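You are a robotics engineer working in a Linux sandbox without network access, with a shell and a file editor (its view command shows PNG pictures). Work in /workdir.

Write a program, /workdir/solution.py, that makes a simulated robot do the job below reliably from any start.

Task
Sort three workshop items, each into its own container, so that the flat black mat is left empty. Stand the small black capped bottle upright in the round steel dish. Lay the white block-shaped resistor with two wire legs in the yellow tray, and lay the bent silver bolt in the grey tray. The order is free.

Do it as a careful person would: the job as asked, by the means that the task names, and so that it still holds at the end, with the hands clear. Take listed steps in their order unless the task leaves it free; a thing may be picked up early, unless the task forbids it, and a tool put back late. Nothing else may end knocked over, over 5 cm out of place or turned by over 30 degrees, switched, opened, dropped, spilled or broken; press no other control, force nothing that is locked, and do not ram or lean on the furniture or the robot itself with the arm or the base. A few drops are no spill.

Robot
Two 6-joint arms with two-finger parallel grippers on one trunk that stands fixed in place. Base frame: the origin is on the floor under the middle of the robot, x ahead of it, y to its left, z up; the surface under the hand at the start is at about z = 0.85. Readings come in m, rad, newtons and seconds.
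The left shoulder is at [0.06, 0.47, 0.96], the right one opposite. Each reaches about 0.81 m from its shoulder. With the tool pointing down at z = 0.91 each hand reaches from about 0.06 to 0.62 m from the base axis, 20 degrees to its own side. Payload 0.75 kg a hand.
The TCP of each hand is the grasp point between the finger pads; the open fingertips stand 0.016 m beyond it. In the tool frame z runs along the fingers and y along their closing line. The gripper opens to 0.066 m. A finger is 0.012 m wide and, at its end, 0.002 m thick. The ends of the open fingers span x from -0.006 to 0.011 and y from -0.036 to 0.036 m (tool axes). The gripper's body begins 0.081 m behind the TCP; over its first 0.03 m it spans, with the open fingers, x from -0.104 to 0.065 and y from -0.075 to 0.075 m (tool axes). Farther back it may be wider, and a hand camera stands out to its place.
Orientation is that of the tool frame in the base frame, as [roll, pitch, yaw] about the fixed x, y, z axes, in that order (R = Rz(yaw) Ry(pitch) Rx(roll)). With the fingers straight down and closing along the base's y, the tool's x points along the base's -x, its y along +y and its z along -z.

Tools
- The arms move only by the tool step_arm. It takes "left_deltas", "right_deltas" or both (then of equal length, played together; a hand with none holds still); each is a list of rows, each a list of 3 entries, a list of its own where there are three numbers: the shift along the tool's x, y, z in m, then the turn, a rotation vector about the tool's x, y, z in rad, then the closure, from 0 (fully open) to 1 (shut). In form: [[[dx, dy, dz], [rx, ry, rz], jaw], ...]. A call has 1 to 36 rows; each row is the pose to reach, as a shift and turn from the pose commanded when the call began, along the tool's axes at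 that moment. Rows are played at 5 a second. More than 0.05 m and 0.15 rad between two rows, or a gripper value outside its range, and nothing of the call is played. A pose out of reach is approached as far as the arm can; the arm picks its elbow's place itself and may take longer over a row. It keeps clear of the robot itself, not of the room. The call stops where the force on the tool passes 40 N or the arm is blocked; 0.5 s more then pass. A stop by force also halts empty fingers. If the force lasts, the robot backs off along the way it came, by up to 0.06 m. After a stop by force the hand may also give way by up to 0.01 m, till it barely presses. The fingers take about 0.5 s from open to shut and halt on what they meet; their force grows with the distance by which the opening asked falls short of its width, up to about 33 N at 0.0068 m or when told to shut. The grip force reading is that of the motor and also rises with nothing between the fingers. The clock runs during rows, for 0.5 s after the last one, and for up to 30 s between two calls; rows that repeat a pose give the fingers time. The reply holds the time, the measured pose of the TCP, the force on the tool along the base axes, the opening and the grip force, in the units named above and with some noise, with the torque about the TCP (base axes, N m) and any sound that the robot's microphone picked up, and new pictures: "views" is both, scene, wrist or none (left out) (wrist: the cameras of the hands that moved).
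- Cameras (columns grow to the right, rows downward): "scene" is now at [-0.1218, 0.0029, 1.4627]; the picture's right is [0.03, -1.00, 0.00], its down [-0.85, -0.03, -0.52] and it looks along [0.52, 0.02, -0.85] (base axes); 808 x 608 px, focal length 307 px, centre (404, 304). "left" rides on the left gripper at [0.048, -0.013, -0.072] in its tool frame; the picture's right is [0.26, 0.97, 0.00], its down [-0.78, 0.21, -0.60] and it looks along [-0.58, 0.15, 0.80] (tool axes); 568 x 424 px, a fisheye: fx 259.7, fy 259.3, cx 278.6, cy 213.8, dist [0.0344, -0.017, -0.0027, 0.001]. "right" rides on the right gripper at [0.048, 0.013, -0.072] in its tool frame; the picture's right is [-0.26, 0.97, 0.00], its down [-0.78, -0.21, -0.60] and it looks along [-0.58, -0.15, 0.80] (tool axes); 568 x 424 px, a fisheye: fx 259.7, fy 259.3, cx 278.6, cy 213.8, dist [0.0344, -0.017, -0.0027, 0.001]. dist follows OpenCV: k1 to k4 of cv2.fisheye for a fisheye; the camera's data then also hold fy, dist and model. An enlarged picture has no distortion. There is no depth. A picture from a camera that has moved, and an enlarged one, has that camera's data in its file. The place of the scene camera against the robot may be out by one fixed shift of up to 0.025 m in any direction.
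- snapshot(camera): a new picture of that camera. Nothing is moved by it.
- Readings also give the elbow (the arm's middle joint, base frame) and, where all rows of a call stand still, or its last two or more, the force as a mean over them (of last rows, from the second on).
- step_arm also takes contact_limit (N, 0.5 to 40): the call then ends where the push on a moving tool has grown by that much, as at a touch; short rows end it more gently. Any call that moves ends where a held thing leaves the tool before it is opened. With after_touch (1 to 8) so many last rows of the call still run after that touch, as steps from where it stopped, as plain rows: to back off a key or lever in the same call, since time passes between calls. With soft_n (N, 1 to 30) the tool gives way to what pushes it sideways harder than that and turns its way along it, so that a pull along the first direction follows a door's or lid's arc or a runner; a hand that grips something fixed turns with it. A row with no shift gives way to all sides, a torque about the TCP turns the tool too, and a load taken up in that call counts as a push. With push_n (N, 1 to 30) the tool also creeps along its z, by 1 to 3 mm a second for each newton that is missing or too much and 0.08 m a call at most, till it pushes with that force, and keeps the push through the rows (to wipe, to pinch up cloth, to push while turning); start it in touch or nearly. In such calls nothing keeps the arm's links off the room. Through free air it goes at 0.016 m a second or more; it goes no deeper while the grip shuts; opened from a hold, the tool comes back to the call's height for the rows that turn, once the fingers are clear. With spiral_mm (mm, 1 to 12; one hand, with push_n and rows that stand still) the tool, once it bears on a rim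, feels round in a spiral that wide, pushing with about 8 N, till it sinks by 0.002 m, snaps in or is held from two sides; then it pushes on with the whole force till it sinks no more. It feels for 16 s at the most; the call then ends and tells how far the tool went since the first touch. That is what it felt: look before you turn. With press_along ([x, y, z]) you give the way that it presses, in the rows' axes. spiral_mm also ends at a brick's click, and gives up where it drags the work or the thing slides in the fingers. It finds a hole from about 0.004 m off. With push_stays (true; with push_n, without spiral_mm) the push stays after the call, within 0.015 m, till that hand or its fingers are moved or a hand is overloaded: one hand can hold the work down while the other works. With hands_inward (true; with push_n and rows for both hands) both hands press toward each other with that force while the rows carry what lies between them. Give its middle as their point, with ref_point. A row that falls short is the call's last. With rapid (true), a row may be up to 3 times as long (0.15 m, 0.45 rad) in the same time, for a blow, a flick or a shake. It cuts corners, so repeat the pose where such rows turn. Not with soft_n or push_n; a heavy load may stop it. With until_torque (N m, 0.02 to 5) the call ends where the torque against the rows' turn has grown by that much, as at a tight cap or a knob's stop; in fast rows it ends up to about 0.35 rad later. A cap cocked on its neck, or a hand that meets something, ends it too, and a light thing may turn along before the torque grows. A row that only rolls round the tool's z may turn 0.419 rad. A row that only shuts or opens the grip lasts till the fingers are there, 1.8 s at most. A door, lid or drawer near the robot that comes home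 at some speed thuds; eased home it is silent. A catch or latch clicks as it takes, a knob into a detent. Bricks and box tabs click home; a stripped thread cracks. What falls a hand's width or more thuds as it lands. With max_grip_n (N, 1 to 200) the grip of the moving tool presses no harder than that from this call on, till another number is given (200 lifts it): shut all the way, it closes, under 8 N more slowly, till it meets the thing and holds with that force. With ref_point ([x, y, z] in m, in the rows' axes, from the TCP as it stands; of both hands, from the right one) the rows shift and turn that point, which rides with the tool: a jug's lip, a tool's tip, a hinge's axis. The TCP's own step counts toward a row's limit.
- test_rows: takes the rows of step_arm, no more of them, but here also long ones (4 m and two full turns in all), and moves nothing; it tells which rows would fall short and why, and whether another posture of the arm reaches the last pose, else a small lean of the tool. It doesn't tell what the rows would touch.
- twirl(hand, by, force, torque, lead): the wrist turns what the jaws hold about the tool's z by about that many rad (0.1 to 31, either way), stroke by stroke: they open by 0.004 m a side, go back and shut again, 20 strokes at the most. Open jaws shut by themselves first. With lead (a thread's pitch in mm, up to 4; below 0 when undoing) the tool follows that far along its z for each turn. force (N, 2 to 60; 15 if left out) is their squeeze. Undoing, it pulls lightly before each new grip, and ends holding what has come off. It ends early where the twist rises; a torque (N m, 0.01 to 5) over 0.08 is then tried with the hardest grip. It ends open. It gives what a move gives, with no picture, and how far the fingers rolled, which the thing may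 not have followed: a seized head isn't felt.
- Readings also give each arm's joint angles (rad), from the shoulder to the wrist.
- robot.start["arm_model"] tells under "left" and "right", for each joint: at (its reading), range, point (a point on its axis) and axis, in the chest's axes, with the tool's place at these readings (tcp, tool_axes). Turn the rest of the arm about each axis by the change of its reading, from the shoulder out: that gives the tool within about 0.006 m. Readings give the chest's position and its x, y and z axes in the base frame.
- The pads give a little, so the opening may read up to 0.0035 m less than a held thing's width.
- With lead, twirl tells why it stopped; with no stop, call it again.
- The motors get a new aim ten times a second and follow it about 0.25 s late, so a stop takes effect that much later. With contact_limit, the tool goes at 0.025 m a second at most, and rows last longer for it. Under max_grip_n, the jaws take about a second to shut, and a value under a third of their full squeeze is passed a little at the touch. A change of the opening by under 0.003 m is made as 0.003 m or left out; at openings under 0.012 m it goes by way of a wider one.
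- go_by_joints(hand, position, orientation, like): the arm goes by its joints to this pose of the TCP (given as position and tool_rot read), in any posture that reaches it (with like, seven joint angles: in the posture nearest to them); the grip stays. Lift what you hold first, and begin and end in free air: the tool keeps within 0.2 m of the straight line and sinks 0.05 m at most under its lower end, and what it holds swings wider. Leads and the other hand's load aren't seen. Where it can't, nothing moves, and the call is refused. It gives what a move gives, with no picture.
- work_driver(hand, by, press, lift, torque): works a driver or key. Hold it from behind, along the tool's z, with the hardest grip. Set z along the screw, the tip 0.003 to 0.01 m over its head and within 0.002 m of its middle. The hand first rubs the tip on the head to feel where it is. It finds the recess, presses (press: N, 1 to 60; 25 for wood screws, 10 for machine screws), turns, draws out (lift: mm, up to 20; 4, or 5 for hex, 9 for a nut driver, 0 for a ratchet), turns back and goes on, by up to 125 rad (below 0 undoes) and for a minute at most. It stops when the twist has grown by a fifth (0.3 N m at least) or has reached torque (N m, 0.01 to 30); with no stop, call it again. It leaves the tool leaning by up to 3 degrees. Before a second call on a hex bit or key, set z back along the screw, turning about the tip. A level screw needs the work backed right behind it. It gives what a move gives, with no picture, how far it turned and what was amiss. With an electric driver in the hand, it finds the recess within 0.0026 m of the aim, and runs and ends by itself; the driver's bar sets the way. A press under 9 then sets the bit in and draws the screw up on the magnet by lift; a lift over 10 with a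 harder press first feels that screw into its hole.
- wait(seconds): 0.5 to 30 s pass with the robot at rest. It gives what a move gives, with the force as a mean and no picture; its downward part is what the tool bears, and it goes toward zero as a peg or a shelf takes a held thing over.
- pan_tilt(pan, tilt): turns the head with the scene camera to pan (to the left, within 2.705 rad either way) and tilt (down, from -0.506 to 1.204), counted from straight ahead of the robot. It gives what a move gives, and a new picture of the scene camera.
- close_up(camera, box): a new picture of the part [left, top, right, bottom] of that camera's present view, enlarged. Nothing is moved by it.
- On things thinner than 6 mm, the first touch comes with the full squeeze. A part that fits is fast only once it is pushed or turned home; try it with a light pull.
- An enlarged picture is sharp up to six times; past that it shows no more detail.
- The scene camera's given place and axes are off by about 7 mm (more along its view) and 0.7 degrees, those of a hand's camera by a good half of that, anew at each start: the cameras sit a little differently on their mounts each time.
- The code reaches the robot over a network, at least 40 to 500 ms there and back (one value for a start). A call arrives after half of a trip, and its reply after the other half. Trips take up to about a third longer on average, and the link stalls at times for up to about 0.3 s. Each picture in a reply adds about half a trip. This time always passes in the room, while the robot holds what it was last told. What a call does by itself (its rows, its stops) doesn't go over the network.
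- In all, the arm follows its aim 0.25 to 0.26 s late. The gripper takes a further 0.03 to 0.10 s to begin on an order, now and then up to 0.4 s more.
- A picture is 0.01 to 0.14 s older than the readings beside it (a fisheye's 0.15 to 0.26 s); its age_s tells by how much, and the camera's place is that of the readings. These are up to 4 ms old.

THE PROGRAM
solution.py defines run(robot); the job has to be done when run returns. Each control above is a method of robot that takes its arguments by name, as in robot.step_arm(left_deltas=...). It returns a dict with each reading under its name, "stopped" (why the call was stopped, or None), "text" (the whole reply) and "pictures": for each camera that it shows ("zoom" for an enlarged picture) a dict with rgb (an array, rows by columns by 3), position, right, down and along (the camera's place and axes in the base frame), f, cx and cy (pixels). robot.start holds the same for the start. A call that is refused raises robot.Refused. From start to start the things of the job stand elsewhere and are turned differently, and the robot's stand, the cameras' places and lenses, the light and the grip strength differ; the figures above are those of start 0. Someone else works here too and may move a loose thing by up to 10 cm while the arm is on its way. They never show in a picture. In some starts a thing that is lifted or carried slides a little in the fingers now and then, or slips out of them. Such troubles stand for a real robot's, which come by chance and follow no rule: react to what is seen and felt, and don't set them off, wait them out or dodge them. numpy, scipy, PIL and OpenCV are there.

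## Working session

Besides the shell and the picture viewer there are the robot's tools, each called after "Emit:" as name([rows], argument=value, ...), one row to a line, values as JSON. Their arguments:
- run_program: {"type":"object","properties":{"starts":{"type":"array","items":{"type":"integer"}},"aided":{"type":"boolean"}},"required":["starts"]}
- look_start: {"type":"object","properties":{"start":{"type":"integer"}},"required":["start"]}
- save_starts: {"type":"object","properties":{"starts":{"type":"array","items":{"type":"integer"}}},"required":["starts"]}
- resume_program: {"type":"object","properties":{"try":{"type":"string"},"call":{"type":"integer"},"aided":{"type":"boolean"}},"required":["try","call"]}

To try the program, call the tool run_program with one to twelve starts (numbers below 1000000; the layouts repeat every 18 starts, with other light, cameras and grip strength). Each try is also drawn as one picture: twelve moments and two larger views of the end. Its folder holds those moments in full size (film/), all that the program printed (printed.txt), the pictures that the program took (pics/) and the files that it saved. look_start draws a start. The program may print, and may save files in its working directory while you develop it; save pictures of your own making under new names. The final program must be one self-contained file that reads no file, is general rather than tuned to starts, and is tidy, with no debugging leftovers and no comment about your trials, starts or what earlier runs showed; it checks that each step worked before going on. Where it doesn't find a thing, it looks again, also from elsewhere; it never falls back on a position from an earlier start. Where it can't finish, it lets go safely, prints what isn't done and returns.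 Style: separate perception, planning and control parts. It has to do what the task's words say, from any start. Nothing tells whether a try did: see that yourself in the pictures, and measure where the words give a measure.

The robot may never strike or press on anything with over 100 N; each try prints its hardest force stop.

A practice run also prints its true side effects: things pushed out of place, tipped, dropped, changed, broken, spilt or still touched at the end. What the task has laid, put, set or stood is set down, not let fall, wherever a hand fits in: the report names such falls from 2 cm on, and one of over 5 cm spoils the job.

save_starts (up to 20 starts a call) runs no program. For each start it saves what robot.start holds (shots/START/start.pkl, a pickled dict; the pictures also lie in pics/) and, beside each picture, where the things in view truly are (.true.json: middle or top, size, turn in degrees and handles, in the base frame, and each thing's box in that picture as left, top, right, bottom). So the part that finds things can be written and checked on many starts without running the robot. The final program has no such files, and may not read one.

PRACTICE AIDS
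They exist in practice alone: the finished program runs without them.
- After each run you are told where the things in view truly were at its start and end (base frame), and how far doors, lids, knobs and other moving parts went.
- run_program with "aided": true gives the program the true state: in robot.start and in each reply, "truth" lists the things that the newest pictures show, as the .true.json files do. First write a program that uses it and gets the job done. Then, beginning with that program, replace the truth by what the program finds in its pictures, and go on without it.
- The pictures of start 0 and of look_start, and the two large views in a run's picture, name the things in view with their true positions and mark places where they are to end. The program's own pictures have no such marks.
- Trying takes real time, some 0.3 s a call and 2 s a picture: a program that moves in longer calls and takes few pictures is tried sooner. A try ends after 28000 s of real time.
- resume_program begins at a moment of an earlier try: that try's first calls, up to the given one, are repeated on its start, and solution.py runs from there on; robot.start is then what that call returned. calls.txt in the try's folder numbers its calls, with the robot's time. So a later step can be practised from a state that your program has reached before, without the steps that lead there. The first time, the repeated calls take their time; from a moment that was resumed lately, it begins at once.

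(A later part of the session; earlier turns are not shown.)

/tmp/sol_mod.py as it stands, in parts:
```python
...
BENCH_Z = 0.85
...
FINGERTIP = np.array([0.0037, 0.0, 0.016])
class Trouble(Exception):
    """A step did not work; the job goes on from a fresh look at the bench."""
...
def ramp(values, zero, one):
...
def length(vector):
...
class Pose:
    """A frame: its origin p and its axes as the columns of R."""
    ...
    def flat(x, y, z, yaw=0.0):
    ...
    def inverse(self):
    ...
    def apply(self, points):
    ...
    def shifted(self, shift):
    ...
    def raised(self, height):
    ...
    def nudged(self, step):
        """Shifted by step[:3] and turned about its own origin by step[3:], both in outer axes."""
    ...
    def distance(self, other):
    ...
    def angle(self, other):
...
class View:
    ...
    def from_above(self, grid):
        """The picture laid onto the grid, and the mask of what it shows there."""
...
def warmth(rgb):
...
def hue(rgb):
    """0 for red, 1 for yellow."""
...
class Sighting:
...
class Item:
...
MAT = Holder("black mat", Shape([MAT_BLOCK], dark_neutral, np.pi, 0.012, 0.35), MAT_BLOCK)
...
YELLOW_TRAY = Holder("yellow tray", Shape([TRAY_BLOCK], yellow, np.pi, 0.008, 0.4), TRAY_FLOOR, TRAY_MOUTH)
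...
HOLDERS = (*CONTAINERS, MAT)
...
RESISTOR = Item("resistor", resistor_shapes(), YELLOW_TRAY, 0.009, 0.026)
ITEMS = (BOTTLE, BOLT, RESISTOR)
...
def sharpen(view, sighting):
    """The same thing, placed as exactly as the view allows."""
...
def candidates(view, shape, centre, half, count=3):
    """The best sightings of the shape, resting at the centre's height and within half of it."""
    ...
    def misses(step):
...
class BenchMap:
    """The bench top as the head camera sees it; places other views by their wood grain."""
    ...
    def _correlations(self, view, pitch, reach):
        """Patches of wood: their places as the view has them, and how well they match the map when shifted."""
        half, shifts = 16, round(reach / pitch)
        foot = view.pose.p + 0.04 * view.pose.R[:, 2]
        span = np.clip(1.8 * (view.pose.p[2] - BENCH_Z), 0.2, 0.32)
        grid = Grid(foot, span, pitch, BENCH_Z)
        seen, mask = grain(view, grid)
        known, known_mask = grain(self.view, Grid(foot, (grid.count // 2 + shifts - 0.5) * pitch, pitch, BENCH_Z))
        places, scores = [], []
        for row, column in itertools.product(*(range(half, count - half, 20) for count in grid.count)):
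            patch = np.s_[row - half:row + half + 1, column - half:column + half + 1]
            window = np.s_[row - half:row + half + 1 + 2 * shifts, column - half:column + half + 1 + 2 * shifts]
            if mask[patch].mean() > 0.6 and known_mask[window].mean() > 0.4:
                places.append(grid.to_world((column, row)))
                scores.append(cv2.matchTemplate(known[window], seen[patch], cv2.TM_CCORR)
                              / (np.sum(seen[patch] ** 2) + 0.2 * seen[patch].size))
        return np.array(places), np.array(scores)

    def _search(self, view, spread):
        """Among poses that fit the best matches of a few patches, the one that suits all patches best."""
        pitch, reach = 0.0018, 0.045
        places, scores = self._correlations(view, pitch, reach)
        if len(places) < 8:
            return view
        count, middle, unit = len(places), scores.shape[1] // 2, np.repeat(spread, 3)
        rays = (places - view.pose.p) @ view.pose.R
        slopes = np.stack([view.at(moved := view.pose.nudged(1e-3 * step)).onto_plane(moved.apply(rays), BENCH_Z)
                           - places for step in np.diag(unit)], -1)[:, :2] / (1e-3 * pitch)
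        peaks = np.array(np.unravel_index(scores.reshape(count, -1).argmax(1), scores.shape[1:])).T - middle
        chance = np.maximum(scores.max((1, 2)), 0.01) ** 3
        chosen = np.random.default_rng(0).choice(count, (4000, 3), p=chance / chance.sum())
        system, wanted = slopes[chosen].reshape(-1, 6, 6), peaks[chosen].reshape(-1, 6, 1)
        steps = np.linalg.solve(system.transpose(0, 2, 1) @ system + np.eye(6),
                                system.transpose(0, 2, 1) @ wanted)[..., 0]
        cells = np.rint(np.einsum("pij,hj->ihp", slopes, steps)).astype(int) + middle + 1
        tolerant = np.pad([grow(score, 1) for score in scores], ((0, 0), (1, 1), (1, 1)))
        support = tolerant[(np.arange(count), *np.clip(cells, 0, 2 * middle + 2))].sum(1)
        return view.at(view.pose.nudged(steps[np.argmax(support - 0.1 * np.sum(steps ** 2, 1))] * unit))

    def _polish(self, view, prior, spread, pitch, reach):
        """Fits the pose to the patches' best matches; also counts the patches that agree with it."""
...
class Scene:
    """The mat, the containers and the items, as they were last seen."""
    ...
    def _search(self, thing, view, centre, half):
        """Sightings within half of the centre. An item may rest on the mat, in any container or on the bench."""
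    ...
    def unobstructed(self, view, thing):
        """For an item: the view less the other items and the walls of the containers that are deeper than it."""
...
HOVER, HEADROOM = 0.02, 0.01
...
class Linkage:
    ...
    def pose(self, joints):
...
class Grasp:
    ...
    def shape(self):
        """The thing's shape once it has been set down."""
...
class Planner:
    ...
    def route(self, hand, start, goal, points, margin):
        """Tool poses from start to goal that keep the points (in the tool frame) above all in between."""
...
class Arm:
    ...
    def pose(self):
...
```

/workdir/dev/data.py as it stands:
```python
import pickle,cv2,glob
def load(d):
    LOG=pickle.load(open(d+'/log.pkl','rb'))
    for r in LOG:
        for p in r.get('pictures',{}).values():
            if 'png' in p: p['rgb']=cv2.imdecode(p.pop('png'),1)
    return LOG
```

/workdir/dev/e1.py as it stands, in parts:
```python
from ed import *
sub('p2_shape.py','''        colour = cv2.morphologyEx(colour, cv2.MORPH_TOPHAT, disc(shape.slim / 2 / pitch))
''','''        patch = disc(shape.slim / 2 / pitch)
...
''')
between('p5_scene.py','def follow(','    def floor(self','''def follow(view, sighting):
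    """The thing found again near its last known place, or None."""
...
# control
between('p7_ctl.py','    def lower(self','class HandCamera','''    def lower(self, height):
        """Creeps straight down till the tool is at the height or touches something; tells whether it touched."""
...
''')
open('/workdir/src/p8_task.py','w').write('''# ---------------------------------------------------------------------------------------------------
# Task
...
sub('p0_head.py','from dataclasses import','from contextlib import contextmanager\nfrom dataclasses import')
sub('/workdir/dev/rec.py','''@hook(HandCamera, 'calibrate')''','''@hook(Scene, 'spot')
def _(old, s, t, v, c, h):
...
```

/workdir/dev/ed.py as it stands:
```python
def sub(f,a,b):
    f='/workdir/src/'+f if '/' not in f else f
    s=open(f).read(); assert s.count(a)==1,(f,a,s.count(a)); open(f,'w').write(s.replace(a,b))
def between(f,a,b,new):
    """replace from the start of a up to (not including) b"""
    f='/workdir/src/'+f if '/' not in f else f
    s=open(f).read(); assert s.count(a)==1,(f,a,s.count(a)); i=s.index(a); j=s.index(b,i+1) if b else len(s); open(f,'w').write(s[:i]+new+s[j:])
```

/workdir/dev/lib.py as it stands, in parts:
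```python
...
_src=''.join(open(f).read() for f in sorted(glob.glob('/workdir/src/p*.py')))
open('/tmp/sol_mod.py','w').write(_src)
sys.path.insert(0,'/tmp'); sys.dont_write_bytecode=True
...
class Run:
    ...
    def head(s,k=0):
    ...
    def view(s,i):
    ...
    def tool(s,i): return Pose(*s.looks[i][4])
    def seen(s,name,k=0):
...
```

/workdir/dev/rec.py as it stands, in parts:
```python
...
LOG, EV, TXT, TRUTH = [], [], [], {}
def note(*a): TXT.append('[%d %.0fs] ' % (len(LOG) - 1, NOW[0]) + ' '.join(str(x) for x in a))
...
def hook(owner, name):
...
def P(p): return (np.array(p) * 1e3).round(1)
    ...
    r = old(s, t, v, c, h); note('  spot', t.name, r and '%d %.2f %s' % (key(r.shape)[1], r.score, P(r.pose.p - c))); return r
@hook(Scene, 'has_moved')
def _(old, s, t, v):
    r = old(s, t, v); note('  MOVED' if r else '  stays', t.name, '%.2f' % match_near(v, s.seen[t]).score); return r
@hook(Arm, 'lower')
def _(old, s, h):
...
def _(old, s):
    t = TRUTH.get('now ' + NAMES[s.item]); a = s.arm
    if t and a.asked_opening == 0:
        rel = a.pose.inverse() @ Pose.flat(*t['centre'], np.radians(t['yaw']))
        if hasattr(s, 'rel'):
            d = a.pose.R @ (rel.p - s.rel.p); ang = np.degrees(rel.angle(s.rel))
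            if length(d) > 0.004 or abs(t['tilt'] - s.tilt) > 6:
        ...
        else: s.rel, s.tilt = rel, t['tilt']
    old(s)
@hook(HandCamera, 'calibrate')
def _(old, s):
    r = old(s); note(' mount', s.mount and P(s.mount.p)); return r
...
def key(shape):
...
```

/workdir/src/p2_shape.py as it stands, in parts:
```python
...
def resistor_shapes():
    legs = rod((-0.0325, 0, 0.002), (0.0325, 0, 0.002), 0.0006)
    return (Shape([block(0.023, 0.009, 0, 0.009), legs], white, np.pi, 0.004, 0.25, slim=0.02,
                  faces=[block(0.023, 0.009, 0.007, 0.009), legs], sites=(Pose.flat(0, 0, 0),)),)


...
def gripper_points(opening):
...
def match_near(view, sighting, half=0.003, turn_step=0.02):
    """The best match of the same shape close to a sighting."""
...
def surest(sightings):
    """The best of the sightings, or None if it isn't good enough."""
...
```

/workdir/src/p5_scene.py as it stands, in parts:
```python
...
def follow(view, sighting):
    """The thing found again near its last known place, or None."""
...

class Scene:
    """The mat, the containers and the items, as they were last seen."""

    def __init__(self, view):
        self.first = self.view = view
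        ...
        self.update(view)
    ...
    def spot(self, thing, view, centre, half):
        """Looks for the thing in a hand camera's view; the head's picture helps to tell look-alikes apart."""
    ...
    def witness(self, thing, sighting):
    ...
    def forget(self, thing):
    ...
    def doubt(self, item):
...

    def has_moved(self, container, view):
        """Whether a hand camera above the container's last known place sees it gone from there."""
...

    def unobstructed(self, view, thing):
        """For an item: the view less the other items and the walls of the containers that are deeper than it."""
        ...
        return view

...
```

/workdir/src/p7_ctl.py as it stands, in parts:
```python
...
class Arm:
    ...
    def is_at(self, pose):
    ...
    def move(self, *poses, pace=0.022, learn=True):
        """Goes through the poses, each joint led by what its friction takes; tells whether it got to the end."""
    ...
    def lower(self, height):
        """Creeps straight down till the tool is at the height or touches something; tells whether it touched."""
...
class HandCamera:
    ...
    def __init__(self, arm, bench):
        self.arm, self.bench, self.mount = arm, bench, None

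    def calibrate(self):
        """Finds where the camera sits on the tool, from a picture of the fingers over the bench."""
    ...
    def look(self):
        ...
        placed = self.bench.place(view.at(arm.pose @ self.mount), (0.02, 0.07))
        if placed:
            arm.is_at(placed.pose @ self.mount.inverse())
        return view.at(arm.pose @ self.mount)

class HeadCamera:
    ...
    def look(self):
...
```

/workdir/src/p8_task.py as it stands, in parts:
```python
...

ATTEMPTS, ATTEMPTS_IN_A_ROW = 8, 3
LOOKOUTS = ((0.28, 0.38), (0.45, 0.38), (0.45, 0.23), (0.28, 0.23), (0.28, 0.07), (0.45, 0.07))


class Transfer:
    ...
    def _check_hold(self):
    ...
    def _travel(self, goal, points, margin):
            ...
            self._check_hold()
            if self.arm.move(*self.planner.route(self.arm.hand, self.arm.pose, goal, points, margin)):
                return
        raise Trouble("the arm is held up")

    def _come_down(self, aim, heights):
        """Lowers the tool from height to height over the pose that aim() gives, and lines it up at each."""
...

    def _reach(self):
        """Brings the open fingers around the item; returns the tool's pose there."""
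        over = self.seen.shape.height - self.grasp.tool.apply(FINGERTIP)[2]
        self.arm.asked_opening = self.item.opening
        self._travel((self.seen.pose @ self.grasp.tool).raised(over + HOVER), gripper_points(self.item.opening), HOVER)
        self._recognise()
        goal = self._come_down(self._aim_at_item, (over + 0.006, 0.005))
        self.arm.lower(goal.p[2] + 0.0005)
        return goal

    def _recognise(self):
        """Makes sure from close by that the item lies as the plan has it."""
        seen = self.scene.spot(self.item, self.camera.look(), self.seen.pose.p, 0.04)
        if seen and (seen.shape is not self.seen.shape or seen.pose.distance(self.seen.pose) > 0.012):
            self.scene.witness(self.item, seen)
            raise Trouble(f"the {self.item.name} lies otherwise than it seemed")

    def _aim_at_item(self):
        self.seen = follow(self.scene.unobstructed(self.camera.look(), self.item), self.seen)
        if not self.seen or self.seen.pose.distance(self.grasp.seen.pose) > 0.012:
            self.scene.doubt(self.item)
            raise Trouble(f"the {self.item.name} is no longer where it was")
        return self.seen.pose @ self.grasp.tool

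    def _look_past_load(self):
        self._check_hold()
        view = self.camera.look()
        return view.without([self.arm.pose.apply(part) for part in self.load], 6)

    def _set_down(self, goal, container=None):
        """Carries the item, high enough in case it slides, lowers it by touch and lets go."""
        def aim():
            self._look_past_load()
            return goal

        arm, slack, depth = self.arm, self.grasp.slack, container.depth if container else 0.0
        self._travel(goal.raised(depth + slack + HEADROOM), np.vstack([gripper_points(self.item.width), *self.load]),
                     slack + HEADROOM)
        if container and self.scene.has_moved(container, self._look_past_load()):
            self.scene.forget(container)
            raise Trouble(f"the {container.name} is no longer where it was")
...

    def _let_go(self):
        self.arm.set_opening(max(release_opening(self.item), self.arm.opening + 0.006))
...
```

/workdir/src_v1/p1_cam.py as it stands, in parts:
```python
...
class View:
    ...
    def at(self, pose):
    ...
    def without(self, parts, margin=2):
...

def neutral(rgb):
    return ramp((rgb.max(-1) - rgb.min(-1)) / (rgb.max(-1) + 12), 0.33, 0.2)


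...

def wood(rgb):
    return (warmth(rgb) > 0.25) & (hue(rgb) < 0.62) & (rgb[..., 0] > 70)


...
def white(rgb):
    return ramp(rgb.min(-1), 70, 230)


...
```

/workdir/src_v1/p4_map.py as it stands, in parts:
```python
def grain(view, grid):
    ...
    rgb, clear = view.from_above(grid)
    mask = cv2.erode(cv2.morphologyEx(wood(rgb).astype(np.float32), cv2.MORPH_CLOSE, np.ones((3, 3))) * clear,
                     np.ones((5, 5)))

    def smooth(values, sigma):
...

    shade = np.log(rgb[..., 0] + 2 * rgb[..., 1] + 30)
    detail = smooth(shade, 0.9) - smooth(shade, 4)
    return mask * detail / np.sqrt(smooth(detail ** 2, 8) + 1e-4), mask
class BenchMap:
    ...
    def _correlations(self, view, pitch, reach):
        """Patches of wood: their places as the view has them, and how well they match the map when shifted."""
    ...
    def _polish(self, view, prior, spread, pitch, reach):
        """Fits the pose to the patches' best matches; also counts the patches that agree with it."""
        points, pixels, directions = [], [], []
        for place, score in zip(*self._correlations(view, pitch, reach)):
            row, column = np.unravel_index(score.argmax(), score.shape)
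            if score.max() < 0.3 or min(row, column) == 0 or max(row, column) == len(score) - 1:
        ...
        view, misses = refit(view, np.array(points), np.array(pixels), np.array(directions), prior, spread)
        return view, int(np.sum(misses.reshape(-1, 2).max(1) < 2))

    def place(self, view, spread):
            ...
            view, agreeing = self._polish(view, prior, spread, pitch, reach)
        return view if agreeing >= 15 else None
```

View /tmp/b.png

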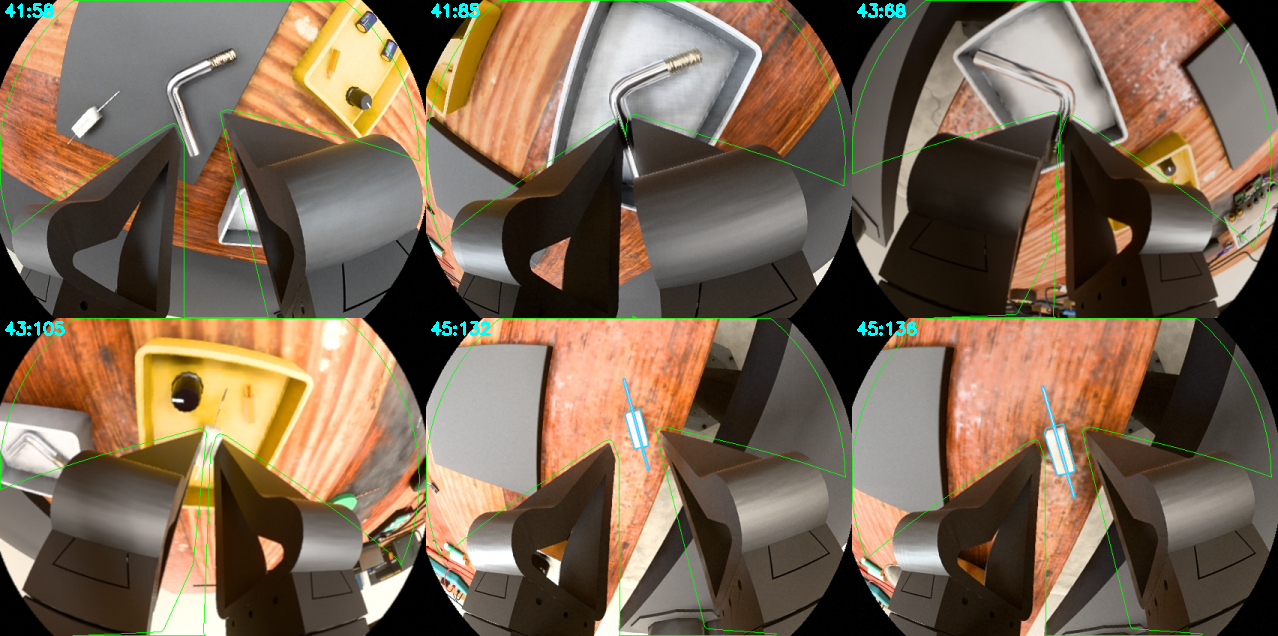

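View /tmp/a.png

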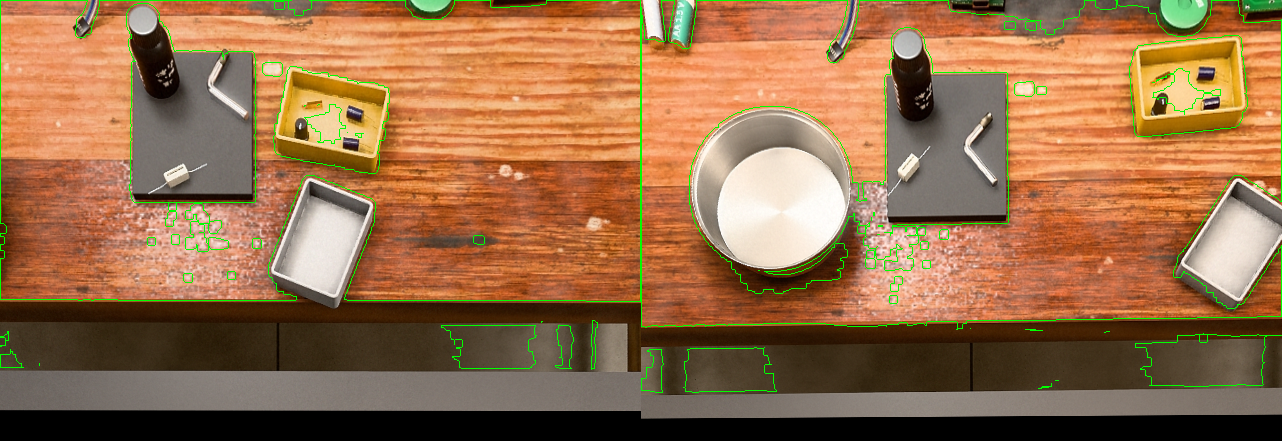

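```bash
cd /workdir/dev; cat > t23.py <<'E'
from lib import *
import sol_mod, re
from multiprocessing import Pool
def mk(shadef, woodf):
    def grain(view, grid):
        rgb, clear = view.from_above(grid)
        mask = cv2.erode(cv2.morphologyEx(woodf(rgb).astype(np.float32), cv2.MORPH_CLOSE, np.ones((3, 3))) * clear, np.ones((5, 5)))
        def smooth(values, sigma):
            return (cv2.GaussianBlur(values * mask, (0, 0), sigma) / np.maximum(cv2.GaussianBlur(mask, (0, 0), sigma), 1e-3))
        shade = shadef(rgb)
        detail = smooth(shade, 0.9) - smooth(shade, 4)
        return mask * detail / np.sqrt(smooth(detail ** 2, 8) + 1e-4), mask
    return grain
lum=lambda c: np.log(c[...,0]+2*c[...,1]+30)
w2=lambda c: (warmth(c)>0.17)&(hue(c)<0.66)&(c[...,0]>60)
V={'cur':mk(lum,wood),'w2':mk(lum,w2),'red':mk(lambda c:np.log(c[...,0]+10),wood),
   'chr':mk(lambda c:np.log(np.maximum(c[...,0]+2*c[...,1]-1.5*c[...,2],0)+30),w2),
   'chr2':mk(lambda c:np.log(np.maximum(c[...,0]+2*c[...,1]-2.3*c[...,2],0)+30),w2)}
cases={'41':[58,85,46,60],'43':[62,68,71,73,105,60],'45':[104,132,134,136,73],'42':[13,149],'44':[67,132]}
def job(st):
    R=Run(st); B=BenchMap(R.head(0)); out=[]
    for i in cases[st]:
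        if i not in R.looks: continue
        v=R.view(i); row='%s:%d'%(st,i)
        for name,g in V.items():
            sol_mod.grain=g; sp=(0.02,0.07); u=B._search(v,sp)
            for pitch,reach in ((0.0016,0.008),(0.0011,0.004)): u,n=B._polish(u,v.pose,sp,pitch,reach)
            tip=lambda w:(w.pose@v.pose.inverse()@R.tool(i)).apply(FINGERTIP)
            row+=' | %s %2d %s'%(name,n,str(((tip(u)-tip(v))*1e3).round().astype(int)).replace(' ',',').replace(',,',','))
        out.append(row)
    return out
if __name__=='__main__':
    cv2.setNumThreads(1)
    for o in Pool(2).map(job,cases): print('\n'.join(o))
E
time python t23.py
```

```text
41:58 | cur  0 [0,0,0] | w2 29 [,5,-11,-1] | red  0 [0,0,0] | chr 34 [,5,-11,-1] | chr2 35 [,5,-11,-1]
41:85 | cur 14 [0,0,0] | w2 14 [,1,0,-1] | red 15 [0,0,0] | chr 13 [0,0,0] | chr2 13 [0,0,0]
41:46 | cur 134 [0,0,0] | w2 133 [0,0,0] | red 132 [0,0,0] | chr 135 [0,0,0] | chr2 86 [0,0,0]
43:62 | cur 14 [0,1,0] | w2 16 [,0,1,-1] | red 14 [0,1,0] | chr 14 [0,1,0] | chr2 13 [0,0,0]
43:68 | cur  8 [-2,0,0] | w2 11 [-2,0,0] | red  9 [-2,1,0] | chr 13 [-2,-1,0] | chr2 12 [-2,1,1]
43:71 | cur  8 [-3,0,1] | w2  6 [-2,0,-1] | red  8 [-2,1,0] | chr 11 [-2,0,1] | chr2 10 [-2,1,1]
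43:73 | cur  6 [-2,0,-1] | w2  6 [-2,0,-1] | red  7 [-3,0,1] | chr  8 [-2,0,0] | chr2 10 [-2,0,1]
43:105 | cur 14 [0,0,0] | w2 17 [0,0,0] | red 14 [-1,0,0] | chr 16 [0,0,0] | chr2  9 [,0,0,-1]
43:60 | cur 20 [0,0,0] | w2 27 [,0,1,-1] | red 12 [,1,0,-2] | chr 16 [,0,1,-1] | chr2 12 [,0,-2,0]
45:104 | cur 11 [0,0,0] | w2 12 [0,0,0] | red 10 [-1,0,1] | chr 12 [-1,0,1] | chr2 13 [-1,0,2]
45:132 | cur 11 [-1,0,0] | w2 11 [0,1,0] | red 13 [-3,-1,0] | chr 16 [0,0,1] | chr2 13 [2,0,1]
45:134 | cur  9 [0,0,0] | w2  9 [0,0,0] | red 11 [0,0,0] | chr 14 [0,0,0] | chr2 12 [0,0,0]
45:136 | cur  8 [0,0,0] | w2 10 [0,0,0] | red 10 [,0,0,-1] | chr 11 [0,0,0] | chr2  9 [0,0,0]
42:13 | cur 60 [0,0,0] | w2 68 [0,0,0] | red 59 [0,0,0] | chr 60 [0,0,0] | chr2 66 [0,0,0]
42:149 | cur 21 [0,0,0] | w2 27 [0,0,0] | red 21 [0,0,0] | chr 26 [0,0,0] | chr2 22 [0,0,0]

real	0m5.492s
user	0m10.272s
sys	0m0.282s
```

```bash
cd /workdir/dev; cat > e2.py <<'E'
from ed import *
sub('p4_map.py','''    mask = cv2.erode(cv2.morphologyEx(wood(rgb).astype(np.float32), cv2.MORPH_CLOSE, np.ones((3, 3))) * clear,
                     np.ones((5, 5)))
''','''    mask = cv2.morphologyEx(wood(rgb, 0.17).astype(np.float32), cv2.MORPH_CLOSE, np.ones((3, 3)))
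    mask = cv2.erode(mask * clear, np.ones((5, 5)))
''')
sub('p4_map.py','''    shade = np.log(rgb[..., 0] + 2 * rgb[..., 1] + 30)
''','''    shade = np.log(np.maximum(rgb @ np.float32([1, 2, -1.5]), 0) + 30)    # less blue: less glare
''')
sub('p1_cam.py','''def wood(rgb):
    return (warmth(rgb) > 0.25) & (hue(rgb) < 0.62) & (rgb[..., 0] > 70)
''','''def wood(rgb, least_warmth=0.25):
    return (warmth(rgb) > least_warmth) & (hue(rgb) < 0.64) & (rgb[..., 0] > 65)
''')
E
python e2.py; cat > t24.py <<'E'
from lib import *
from multiprocessing import Pool
def job(st):
    R=Run(st); B=BenchMap(R.head(0)); out=[]; rng=np.random.default_rng(int(st))
    for i in sorted(R.looks):
        v=R.view(i); sp=(0.02,0.07); row=[int(st),i]
        off=np.r_[rng.normal(0,0.007,2),rng.normal(0,0.003),rng.normal(0,0.02,3)]
        p=v.at(v.pose.nudged(off)); u=B._search(p,sp)
        for pitch,reach in ((0.0016,0.008),(0.0011,0.004)): u,n=B._polish(u,p.pose,sp,pitch,reach)
        tip=lambda w:(w.pose@v.pose.inverse()@R.tool(i)).apply(FINGERTIP)
        row+=[n,len(B._correlations(u,0.0011,0.004)[0]),1e3*length(tip(u)-tip(v))]
        p=v.at(v.pose.nudged(np.r_[0.08*np.cos(i),0.08*np.sin(i),0,0,0,0.4])); u=B._search(p,sp)
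        for pitch,reach in ((0.0016,0.008),(0.0011,0.004)): u,n=B._polish(u,p.pose,sp,pitch,reach)
        row+=[n,len(B._correlations(u,0.0011,0.004)[0])]
        out.append(row)
    return out
if __name__=='__main__':
    cv2.setNumThreads(1)
    A=np.array(sum(Pool(2).map(job,['41','42','43','44','45','46','47','38']),[]))
    print(len(A),'ratio pct',np.percentile(A[:,2]/np.maximum(A[:,3],1),[0,2,10,50]),'err pct',np.percentile(A[:,4],[50,90,98,100]))
    print(A[(A[:,2]<13)|(A[:,4]>3)][:,:5].round(1))
    print('wrong: n',np.percentile(A[:,5],[50,90,99,100]),'ratio',np.sort(A[:,5]/np.maximum(A[:,6],1))[-5:]); print(A[A[:,5]>=6][:,5:].T)
E
time python t24.py
```

```text
284 ratio pct [0.   0.   0.   0.87] err pct [ 0.16  7.17 13.73 21.84]
[[ 41.   58.   36.   38.   12.2]
 [ 41.   68.    7.   32.   13.5]
 [ 41.   73.    0.   26.    7.3]
 [ 41.   75.    0.   27.   15.7]
 [ 41.   80.    0.   24.    4.9]
 [ 41.   81.    0.   26.    9.6]
 [ 41.   83.    0.   20.   10.4]
 [ 41.   85.    0.   19.   10. ]
 [ 41.   90.    0.   26.   14.6]
 [ 42.   97.    6.   30.    5.6]
 [ 42.  124.    8.   33.   10.6]
 [ 42.  127.    0.   31.   13.4]
 [ 42.  129.    0.   27.   11.5]
 [ 42.  131.    0.   24.    9.3]
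 [ 42.  143.    0.   26.   15.5]
 [ 42.  149.    0.   30.   13.3]
 [ 43.   60.    0.   24.   13.5]
 [ 43.   62.    0.   25.   16.1]
 [ 43.   68.    0.   16.    7.2]
 [ 43.   69.    0.   13.   12.2]
 [ 43.   71.    0.   15.    8.7]
 [ 43.   73.    0.   13.   13.1]
 [ 43.  100.    0.   32.   12.7]
 [ 43.  103.    0.   26.   12.2]
 [ 43.  117.    0.   30.    8.1]
 [ 45.  104.    0.   21.    7. ]
 [ 45.  128.    0.   28.   14.1]
 [ 45.  130.    0.   28.   11. ]
 [ 45.  132.    0.   26.    9.2]
 [ 45.  134.    0.   14.    4.7]
 [ 45.  136.    0.   16.    6.2]
 [ 46.  102.    0.   33.   21.8]
 [ 46.  104.    0.   24.    9. ]
 [ 46.  110.    0.   27.   10.2]]
wrong: n [0.   0.   4.17 6.  ] ratio [0.03 0.03 0.03 0.05 0.12]
[[ 6.]
 [50.]]
real	0m58.891s
user	1m54.346s
sys	0m0.918s
```

```bash
cd /workdir/dev; cat > t25.py <<'E'
from lib import *
from multiprocessing import Pool
import sol_mod
src=open('/tmp/sol_mod.py').read()
VAR={'base':[], 
 'fine':[("pitch, reach = 0.0018, 0.045","pitch, reach = 0.0012, 0.04")],
 'dense':[("count - half, 20)","count - half, 12)"),("mask[patch].mean() > 0.6 and known_mask[window].mean() > 0.4","mask[patch].mean() > 0.45 and known_mask[window].mean() > 0.25")],
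 'both':[("pitch, reach = 0.0018, 0.045","pitch, reach = 0.0013, 0.04"),("count - half, 20)","count - half, 16)"),("mask[patch].mean() > 0.6 and known_mask[window].mean() > 0.4","mask[patch].mean() > 0.45 and known_mask[window].mean() > 0.25")]}
M={}
for k,subs in VAR.items():
    s=src
    for a,b in subs: assert a in s; s=s.replace(a,b)
    m=types.ModuleType('m'+k); sys.modules['m'+k]=m; exec(s,m.__dict__); M[k]=m
cases={'41':[58,68,73,75,80,81,83,85,90,13,46],'42':[97,124,127,129,131,143,149,13],'43':[60,62,68,69,71,73,100,103,117],'45':[104,128,130,132,134,136],'46':[102,104,110]}
def job(st):
    R=Run(st); H=R.head(0); out=[]; rng=np.random.default_rng(int(st))
    for i in cases[st]:
        if i not in R.looks: continue
        v=R.view(i); sp=(0.02,0.07)
        for rep in range(2):
            off=np.r_[rng.normal(0,0.007,2),rng.normal(0,0.003),rng.normal(0,0.02,3)]; row=[]
            for k,m in M.items():
                t0=time.time(); B=m.BenchMap(H); p=v.at(v.pose.nudged(off)); u=B._search(p,sp)
                for pitch,reach in ((0.0016,0.008),(0.0011,0.004)): u,n=B._polish(u,p.pose,sp,pitch,reach)
                tip=lambda w:(w.pose@v.pose.inverse()@R.tool(i)).apply(FINGERTIP)
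                dt=time.time()-t0
                p=v.at(v.pose.nudged(np.r_[0.08*np.cos(i),0.08*np.sin(i),0,0,0,0.4])); w=B._search(p,sp)
                for pitch,reach in ((0.0016,0.008),(0.0011,0.004)): w,nw=B._polish(w,p.pose,sp,pitch,reach)
                row.append([n,len(B._correlations(u,0.0011,0.004)[0]),1e3*length(tip(u)-tip(v)) if (st,i)!=('41',58) else 0,dt,nw,len(B._correlations(w,0.0011,0.004)[0])])
            out.append(row)
    return out
if __name__=='__main__':
    cv2.setNumThreads(1)
    A=np.array(sum(Pool(2).map(job,cases),[]))
    for j,k in enumerate(M):
        a=A[:,j]; ok=(a[:,0]>=7)&(a[:,0]>0.25*a[:,1])
        print(k,len(a),'ok',ok.sum(),'err of ok',np.sort(a[ok,2])[::-1][:8].round(1),'t %.2f'%a[:,3].mean(),'wrong',np.sort(a[:,4])[-4:],np.sort(a[:,4]/np.maximum(a[:,5],1))[-3:],'ratio ok',np.sort(a[:,0]/a[:,1])[::8].round(2))
E
time python t25.py
```

```text
base 74 ok 38 err of ok [4.2 2.7 2.2 1.3 1.3 0.8 0.8 0.6] t 0.10 wrong [0. 0. 0. 0.] [0. 0. 0.] ratio ok [0.   0.   0.   0.   0.   0.59 0.74 0.82 0.89 1.  ]
fine 74 ok 73 err of ok [10.   3.5  3.   2.7  2.4  2.3  2.1  2.1] t 0.13 wrong [0. 0. 0. 0.] [0. 0. 0.] ratio ok [0.33 0.57 0.65 0.73 0.79 0.83 0.88 0.93 0.96 1.09]
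dense 74 ok 73 err of ok [12.3 12.  11.4 10.8 10.3  9.8  9.8  3.1] t 0.15 wrong [ 8.  8. 10. 10.] [0.08 0.12 0.12] ratio ok [0.21 0.39 0.58 0.67 0.73 0.77 0.82 0.84 0.9  0.94]
both 74 ok 73 err of ok [11.9 11.8 11.2 10.8 10.3  2.6  2.5  2.3] t 0.14 wrong [0. 0. 5. 5.] [0.   0.08 0.08] ratio ok [0.15 0.46 0.62 0.69 0.74 0.78 0.81 0.85 0.92 0.97]
real	0m53.161s
user	1m43.194s
sys	0m0.912s
```

```bash
cd /workdir/dev; sed -i 's/^            out.append(row)/            out.append(row)\n            if max(r[2] for r in row[1:])>3: print(st,i,[(r[0],r[1],round(r[2],1)) for r in row[1:]])/' t25.py; python t25.py | head -20; grep "^\[1\(2[4-9]\|3[0-6]\) " ../runs/007_start45/dev.txt | grep -v move | cut -c1-140
```

```text
base 74 ok 38 err of ok [4.2 2.7 2.2 1.3 1.3 0.8 0.8 0.6] t 0.10 wrong [0. 0. 0. 0.] [0. 0. 0.] ratio ok [0.   0.   0.   0.   0.   0.59 0.74 0.82 0.89 1.  ]
fine 74 ok 73 err of ok [10.   3.5  3.   2.7  2.4  2.3  2.1  2.1] t 0.13 wrong [0. 0. 0. 0.] [0. 0. 0.] ratio ok [0.33 0.57 0.65 0.73 0.79 0.83 0.88 0.93 0.96 1.09]
dense 74 ok 73 err of ok [12.3 12.  11.4 10.8 10.3  9.8  9.8  3.1] t 0.15 wrong [ 8.  8. 10. 10.] [0.08 0.12 0.12] ratio ok [0.21 0.39 0.58 0.67 0.73 0.77 0.82 0.84 0.9  0.94]
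both 74 ok 73 err of ok [11.9 11.8 11.2 10.8 10.3  2.6  2.5  2.3] t 0.14 wrong [0. 0. 5. 5.] [0.   0.08 0.08] ratio ok [0.15 0.46 0.62 0.69 0.74 0.78 0.81 0.85 0.92 0.97]
[124 253s] SCENE steel 0 0.77 [330 196 850] y0; yellow 0 0.83 [ 454 -203  850] y96; grey 0 0.86 [ 298 -249  850] y147; black 0 0.93 [394  40
[124 253s] PLAN resistor right cost 0.07 0.33 lean 6 roll 0 yellow tray [ 453.7 -202.6  852. ] y90
[127 265s]  look r tip [256.3  25.6 880.1] shift [-1.  -0.1 -0.8] 1.0deg bias [-12.  -18.3   1.6] [-0.8  1.7  2.2]
[127 265s]   spot resistor 0 0.60 [ 0.7 -0.8  0. ]
[128 265s]  look r tip [256.2  25.8 880.5] shift [-0.1  0.2  0.4] 0.2deg bias [-12.1 -18.1   1.9] [-1.   1.7  2.1]
[128 265s]   follow  0.66 shift [ 0.5 -0.5] -0.0deg
[130 268s]  look r tip [256.1  25.9 881.7] shift [ 0.2 -0.2 -0.5] 0.2deg bias [-11.9 -18.3   1.4] [-1.   1.6  2. ]
[130 268s]   follow  0.65 shift [ 0. -0.] -0.1deg
[132 270s] PLACE FAILED
[132 270s]  look r tip [258.1  24.3 881.6] shift [0. 0. 0.] 0.0deg bias [-11.9 -18.3   1.4] [-1.   1.6  2. ]
[132 270s]   follow  0.62 shift [0.1 0. ] -0.0deg
[134 273s] PLACE FAILED
[134 273s]  look r tip [258.   21.8 863.4] shift [0. 0. 0.] 0.0deg bias [-11.9 -18.3   1.4] [-1.   1.6  2. ]
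[134 273s]   follow  0.69 shift [ 0.  -0.1] 0.3deg
[136 276s] PLACE FAILED
[136 276s]  look r tip [258.   22.  851.6] shift [0. 0. 0.] 0.0deg bias [-11.9 -18.3   1.4] [-1.   1.6  2. ]
[136 276s]   follow  0.71 shift [ 0.  -0.1] 0.0deg
[136 276s]  lower  left 0.5
```

```bash
cd /workdir/dev; sed -i 's/^        v=R.view(i); sp=(0.02,0.07)$/        v=R.view(i); sp=(0.02,0.07)/; s/^            out.append(row)$/            out.append(row)/' t25.py; sed -i 's/print(st,i,\[\(.*\)\])$/print(st,i,[\1],flush=True)/' t25.py; python t25.py | head -16 | cut -c1-150
```

```text
43 60 [(19, 29, 1.8), (54, 103, 3.1), (37, 63, 2.3)]
43 68 [(7, 21, 10.0), (19, 72, 10.8), (14, 43, 11.9)]
43 68 [(11, 21, 2.7), (23, 83, 12.0), (26, 44, 2.6)]
43 69 [(12, 21, 2.4), (20, 77, 12.3), (17, 43, 11.2)]
43 69 [(11, 22, 2.3), (17, 80, 10.7), (14, 43, 10.8)]
43 71 [(8, 13, 2.1), (22, 58, 11.4), (13, 32, 10.3)]
43 71 [(11, 15, 3.5), (17, 60, 9.8), (12, 32, 11.8)]
43 73 [(4, 12, 11.9), (16, 46, 10.3), (4, 27, 9.8)]
43 73 [(7, 14, 3.0), (16, 49, 9.8), (13, 28, 2.1)]
base 74 ok 38 err of ok [4.2 2.7 2.2 1.3 1.3 0.8 0.8 0.6] t 0.10 wrong [0. 0. 0. 0.] [0. 0. 0.] ratio ok [0.   0.   0.   0.   0.   0.59 0.74 0.82 0.89
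fine 74 ok 73 err of ok [10.   3.5  3.   2.7  2.4  2.3  2.1  2.1] t 0.13 wrong [0. 0. 0. 0.] [0. 0. 0.] ratio ok [0.33 0.57 0.65 0.73 0.79 0.83 0.88 0
dense 74 ok 73 err of ok [12.3 12.  11.4 10.8 10.3  9.8  9.8  3.1] t 0.15 wrong [ 8.  8. 10. 10.] [0.08 0.12 0.12] ratio ok [0.21 0.39 0.58 0.67 0.73 
both 74 ok 73 err of ok [11.9 11.8 11.2 10.8 10.3  2.6  2.5  2.3] t 0.14 wrong [0. 0. 5. 5.] [0.   0.08 0.08] ratio ok [0.15 0.46 0.62 0.69 0.74 0.78 
```

```bash
cd /workdir/dev; cat > e3.py <<'E'
from ed import *
sub('p4_map.py','''        pitch, reach = 0.0018, 0.045
        places, scores = self._correlations(view, pitch, reach)
''','''        pitch = np.clip(0.009 * (view.pose.p[2] - BENCH_Z), 0.0012, 0.002)
        places, scores = self._correlations(view, pitch, 0.042)
''')
sub('p4_map.py','''best matches; also counts the patches that agree with it."""
        points, pixels, directions = [], [], []
        for place, score in zip(*self._correlations(view, pitch, reach)):
''','''best matches; also gives the share of the patches that agree with it."""
        points, pixels, directions = [], [], []
        places, scores = self._correlations(view, pitch, reach)
        for place, score in zip(places, scores):
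''')
sub('p4_map.py','''        return view, int(np.sum(misses.reshape(-1, 2).max(1) < 2))
''','''        return view, np.sum(misses.reshape(-1, 2).max(1) < 2) / np.clip(len(places), 16, 70)
''')
sub('p4_map.py','agreeing >= 15','agreeing > 0.42')
E
python e3.py; cat > t26.py <<'E'
from lib import *
from multiprocessing import Pool
sh=RESISTOR.shapes[0]
F={'cur':white,
 'a':lambda c: ramp(c.min(-1)-0.7*(c.max(-1)-c.min(-1)),60,200),
 'b':lambda c: ramp(c.min(-1)-0.4*(c.max(-1)-c.min(-1)),60,210),
 'c':lambda c: ramp(c.min(-1)-1.2*(c.max(-1)-c.min(-1)),40,180),
 'd':lambda c: ramp(c.min(-1),90,180)*ramp((c.max(-1)-c.min(-1))/(c.max(-1)+12),0.36,0.14)}
def job(st):
    R=Run(st); out=[]
    ev=[e for e in R.EV if e[0]=='follow' and e[2][0]=='resistor' and e[1] in R.looks]
    H0=R.head(0); HN=R.head(len(R.scenes)-1); k=len(R.scenes)-1
    S=Scene.__new__(Scene); S.seen={h:R.seen(h.name,k) for h in (*HOLDERS,*ITEMS)}
    y=S.seen[YELLOW_TRAY]; row=st
    for name,f in F.items():
        sh.colour=f
        a=sharpen(H0,R.seen('resistor',0)).score
        b=candidates(S.unobstructed(HN,RESISTOR),sh,np.r_[y.pose.p[:2],0.852],0.05,2)
        c=sharpen(R.view(ev[0][1]),Sighting(sh,Pose(*ev[0][3]),0)).score
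        d=sharpen(S.unobstructed(R.view(ev[-1][1]),RESISTOR),Sighting(sh,Pose(*ev[-1][3]),0)).score
        m=S.seen[MAT]; e=candidates(S.unobstructed(H0,RESISTOR),sh,np.r_[m.pose.p[:2],0.859],0.07,2)[1].score
        out.append([a,b[0].score,c,d,b[1].score,e])
    return out
if __name__=='__main__':
    cv2.setNumThreads(1)
    A=np.array(Pool(2).map(job,['41','42','43','44','45','46','47','38']))
    print('head mat, head tray, hand mat, hand tray, false tray, false mat')
    for j,k in enumerate(F): print(k,'min',A[:,j].min(0),'mean',A[:,j].mean(0),'max',A[:,j].max(0)[4:])
E
time python t26.py
```

```text
head mat, head tray, hand mat, hand tray, false tray, false mat
cur min [0.5  0.22 0.5  0.22 0.14 0.31] mean [0.62 0.45 0.63 0.37 0.23 0.36] max [0.42 0.42]
a min [0.53 0.42 0.42 0.46 0.05 0.33] mean [0.62 0.55 0.62 0.61 0.2  0.38] max [0.4  0.42]
b min [0.51 0.44 0.44 0.31 0.1  0.3 ] mean [0.61 0.54 0.62 0.49 0.22 0.37] max [0.45 0.42]
c min [0.48 0.41 0.34 0.62 0.05 0.36] mean [0.55 0.55 0.55 0.69 0.17 0.38] max [0.38 0.4 ]
d min [0.61 0.42 0.47 0.64 0.05 0.41] mean [0.71 0.56 0.75 0.71 0.2  0.43] max [0.41 0.46]
real	0m11.675s
user	0m22.538s
sys	0m0.196s
```

```bash
cd /workdir/dev; cat > e4.py <<'E'
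from ed import *
sub('p1_cam.py','''def neutral(rgb):
    return ramp((rgb.max(-1) - rgb.min(-1)) / (rgb.max(-1) + 12), 0.33, 0.2)
''','''def saturation(rgb):
    return (rgb.max(-1) - rgb.min(-1)) / (rgb.max(-1) + 12)


def neutral(rgb):
    return ramp(saturation(rgb), 0.33, 0.2)
''')
sub('p1_cam.py','''    return ramp(rgb.min(-1), 70, 230)
''','''    return ramp(rgb.min(-1), 90, 180) * ramp(saturation(rgb), 0.36, 0.14)
''')
sub('p2_shape.py','white, np.pi, 0.004, 0.25,','white, np.pi, 0.004, 0.3,')
sub('p7_ctl.py','''        self.arm, self.bench, self.mount = arm, bench, None
''','''        self.arm, self.bench, self.mount = arm, bench, None
        self.on_map = False    # whether the last picture could be matched to the map
''')
sub('p7_ctl.py','''        if placed:
            arm.is_at''','''        self.on_map = placed is not None
        if placed:
            arm.is_at''')
between('p8_task.py','    def _reach(self):','    def _let_go(self):','''    def _reach(self):
        """Brings the open fingers around the item; returns the tool's pose there."""
        over = self.seen.shape.height - self.grasp.tool.apply(FINGERTIP)[2]
        self.arm.asked_opening = self.item.opening
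        self._travel((self.seen.pose @ self.grasp.tool).raised(over + HOVER), gripper_points(self.item.opening), HOVER)
        self._recognise()
        goal = self._come_down(self._aim_at_item, (over + 0.006, 0.005))
        self.arm.lower(goal.p[2] + (0.0005 if self.camera.on_map else -0.003))
        return goal

    def _recognise(self):
        """Makes sure from close by that the item lies as the plan has it."""
        view = self.camera.look()
        seen = shows_well(view, self.seen) and self.scene.spot(self.item, view, self.seen.pose.p, 0.045)
        if seen and (seen.shape is not self.seen.shape or seen.pose.distance(self.seen.pose) > LEEWAY):
            self.scene.witness(self.item, seen)
            raise Trouble(f"the {self.item.name} lies otherwise than it seemed")

    def _aim_at_item(self):
        view = self.scene.unobstructed(self.camera.look(), self.item)
        if shows_well(view, self.seen):
            seen = follow(view, self.seen)
            if seen.pose.distance(self.grasp.seen.pose) > LEEWAY if seen else match_near(view, self.seen).score < 0.08:
                self.scene.doubt(self.item)
                raise Trouble(f"the {self.item.name} is no longer where it was")
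            self.seen = seen or self.seen
        return self.seen.pose @ self.grasp.tool

    def _check_container(self, container):
        """Makes sure that the container is still under the hand; where no wood is in view, it serves as a landmark."""
        view = self.camera.look().without([self.arm.pose.apply(part) for part in self.load], 6)
        known = self.scene.seen[container]
        if not self.camera.on_map and (seen := follow(view, known)):
            self.arm.is_at(self.arm.pose.shifted(known.pose.p - seen.pose.p))
        elif has_moved(view, known):
            self.scene.forget(container)
            raise Trouble(f"the {container.name} is no longer where it was")

    def _set_down(self, goal, container=None):
        """Carries the item, high enough in case it slides, lowers it by touch and lets go."""
        def aim():
            self._check_hold()
            self.camera.look()
            return goal

        arm, slack, depth = self.arm, self.grasp.slack, container.depth if container else 0.0
        self._travel(goal.raised(depth + slack + HEADROOM), np.vstack([gripper_points(self.item.width), *self.load]),
                     slack + HEADROOM)
        if container:
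            self._check_container(container)
        self._come_down(aim, [height for height in (depth + 0.006, slack + 0.002) if height > slack])
        if arm.lower(goal.p[2] + 0.0012):
            arm.move(arm.pose.raised(0.001))
        self._check_hold()
        self._let_go()

''')
sub('p8_task.py','''            if self.arm.move(*self.planner.route(self.arm.hand, self.arm.pose, goal, points, margin)):
                return
''','''            if self.arm.move(*self.planner.route(self.arm.hand, self.arm.pose, goal, points, margin)):
                return self._check_hold()
''')
sub('p8_task.py','ATTEMPTS, ATTEMPTS_IN_A_ROW = 8, 3\n','ATTEMPTS, ATTEMPTS_IN_A_ROW = 8, 3\nLEEWAY = 0.018    # how far an item may lie from where it was seen without calling for a new plan\n')
between('p5_scene.py','    def has_moved(','    def unobstructed(','')
sub('p5_scene.py','''class Scene:''','''def has_moved(view, last):
    """Whether a view from above a container's last known place shows it gone from there."""
    in_place = match_near(view, last).score
    best = surest(candidates(view, last.shape, last.pose.p, 0.1, count=1))
    return in_place < 0.2 or bool(best and best.score > in_place + 0.2 and best.pose.distance(last.pose) > 0.012)


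def shows_well(view, sighting):
    """Whether the camera is high enough above the thing for its outline to be matched."""
    return view.pose.p[2] - sighting.pose.p[2] > 1.75 * sighting.shape.height


class Scene:''')
between('/workdir/dev/rec.py',"@hook(Scene, 'has_moved')","@hook(Arm, 'lower')",'''@hook(globals(), 'has_moved')
def _(old, v, k):
    r = old(v, k); note('  MOVED' if r else '  stays', key(k.shape)[0], '%.2f' % match_near(v, k).score); return r
''')
between('/workdir/dev/rec.py',"        rel = a.pose.inverse()","    old(s)\n@hook(HandCamera, 'calibrate')",'''        if 'off' not in TRUTH: TRUTH['off'] = (s.seen.pose.p - t['centre']) * [1, 1, 0]
        rel = a.pose.inverse() @ Pose.flat(*(t['centre'] + TRUTH['off']), np.radians(t['yaw']))
        if hasattr(s, 'rel'):
            d = a.pose.R @ (rel.p - s.rel.p); ang = np.degrees(rel.angle(s.rel))
            if length(d) > 0.016 or abs(d[2]) > 0.005 or abs(t['tilt'] - s.tilt) > 9 or ang > 8:
                note('SLIDE', s.item.name, 'world', P(d), 'tool', P(rel.p - s.rel.p), 'turn %.0f' % ang, 'tilt', s.tilt, t['tilt'], 'op %.1f' % (1e3 * a.opening)); s.rel, s.tilt = rel, t['tilt']
        else: s.rel, s.tilt = rel, t['tilt']
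''')
E
python e4.py; cd ..; ./build.sh dev; grep -n "truth flux\|grip l" runs/007_start38/dev.txt | head -12 | cut -c1-120; cat runs/007_start38/printed.txt | head; ls runs/007_start38
```

```text
1588 solution.py
1:[1 5s]    truth flux bottle [0.45, -0.02, 0.887] yaw -90.0 tilt 0 [0.859, 0.914]
31:[23 53s]    truth flux bottle [0.449, -0.023, 0.887] yaw -90.0 tilt 1 [0.859, 0.915]
32:[23 53s]  grip l 0.0 -> 33.9 27.7 tip [456.9 -30.3 877.9]
33:[24 56s]    truth flux bottle [0.357, 0.134, 0.964] yaw -90.0 tilt 1 [0.936, 0.992]
38:[27 59s]    truth flux bottle [0.361, 0.135, 0.937] yaw -90.0 tilt 0 [0.91, 0.965]
41:[29 62s]    truth flux bottle [0.361, 0.134, 0.934] yaw -90.0 tilt 0 [0.906, 0.962]
43:[30 63s]    truth flux bottle [0.362, 0.133, 0.93] yaw -90.0 tilt 0 [0.903, 0.958]
45:[31 65s]    truth flux bottle [0.363, 0.133, 0.927] yaw -89.0 tilt 0 [0.899, 0.955]
47:[32 67s]    truth flux bottle [0.363, 0.132, 0.924] yaw -90.0 tilt 0 [0.896, 0.952]
49:[33 68s]    truth flux bottle [0.364, 0.131, 0.92] yaw -90.0 tilt 0 [0.892, 0.948]
51:[34 70s]    truth flux bottle [0.364, 0.132, 0.915] yaw -89.0 tilt 0 [0.887, 0.943]
53:[35 72s]    truth flux bottle [0.365, 0.132, 0.911] yaw -89.0 tilt 0 [0.883, 0.939]
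Done: all three items are in their containers.
calls.txt
dev.txt
ev.pkl
film
film.png
log.pkl
pics
printed.txt
solution.py
```

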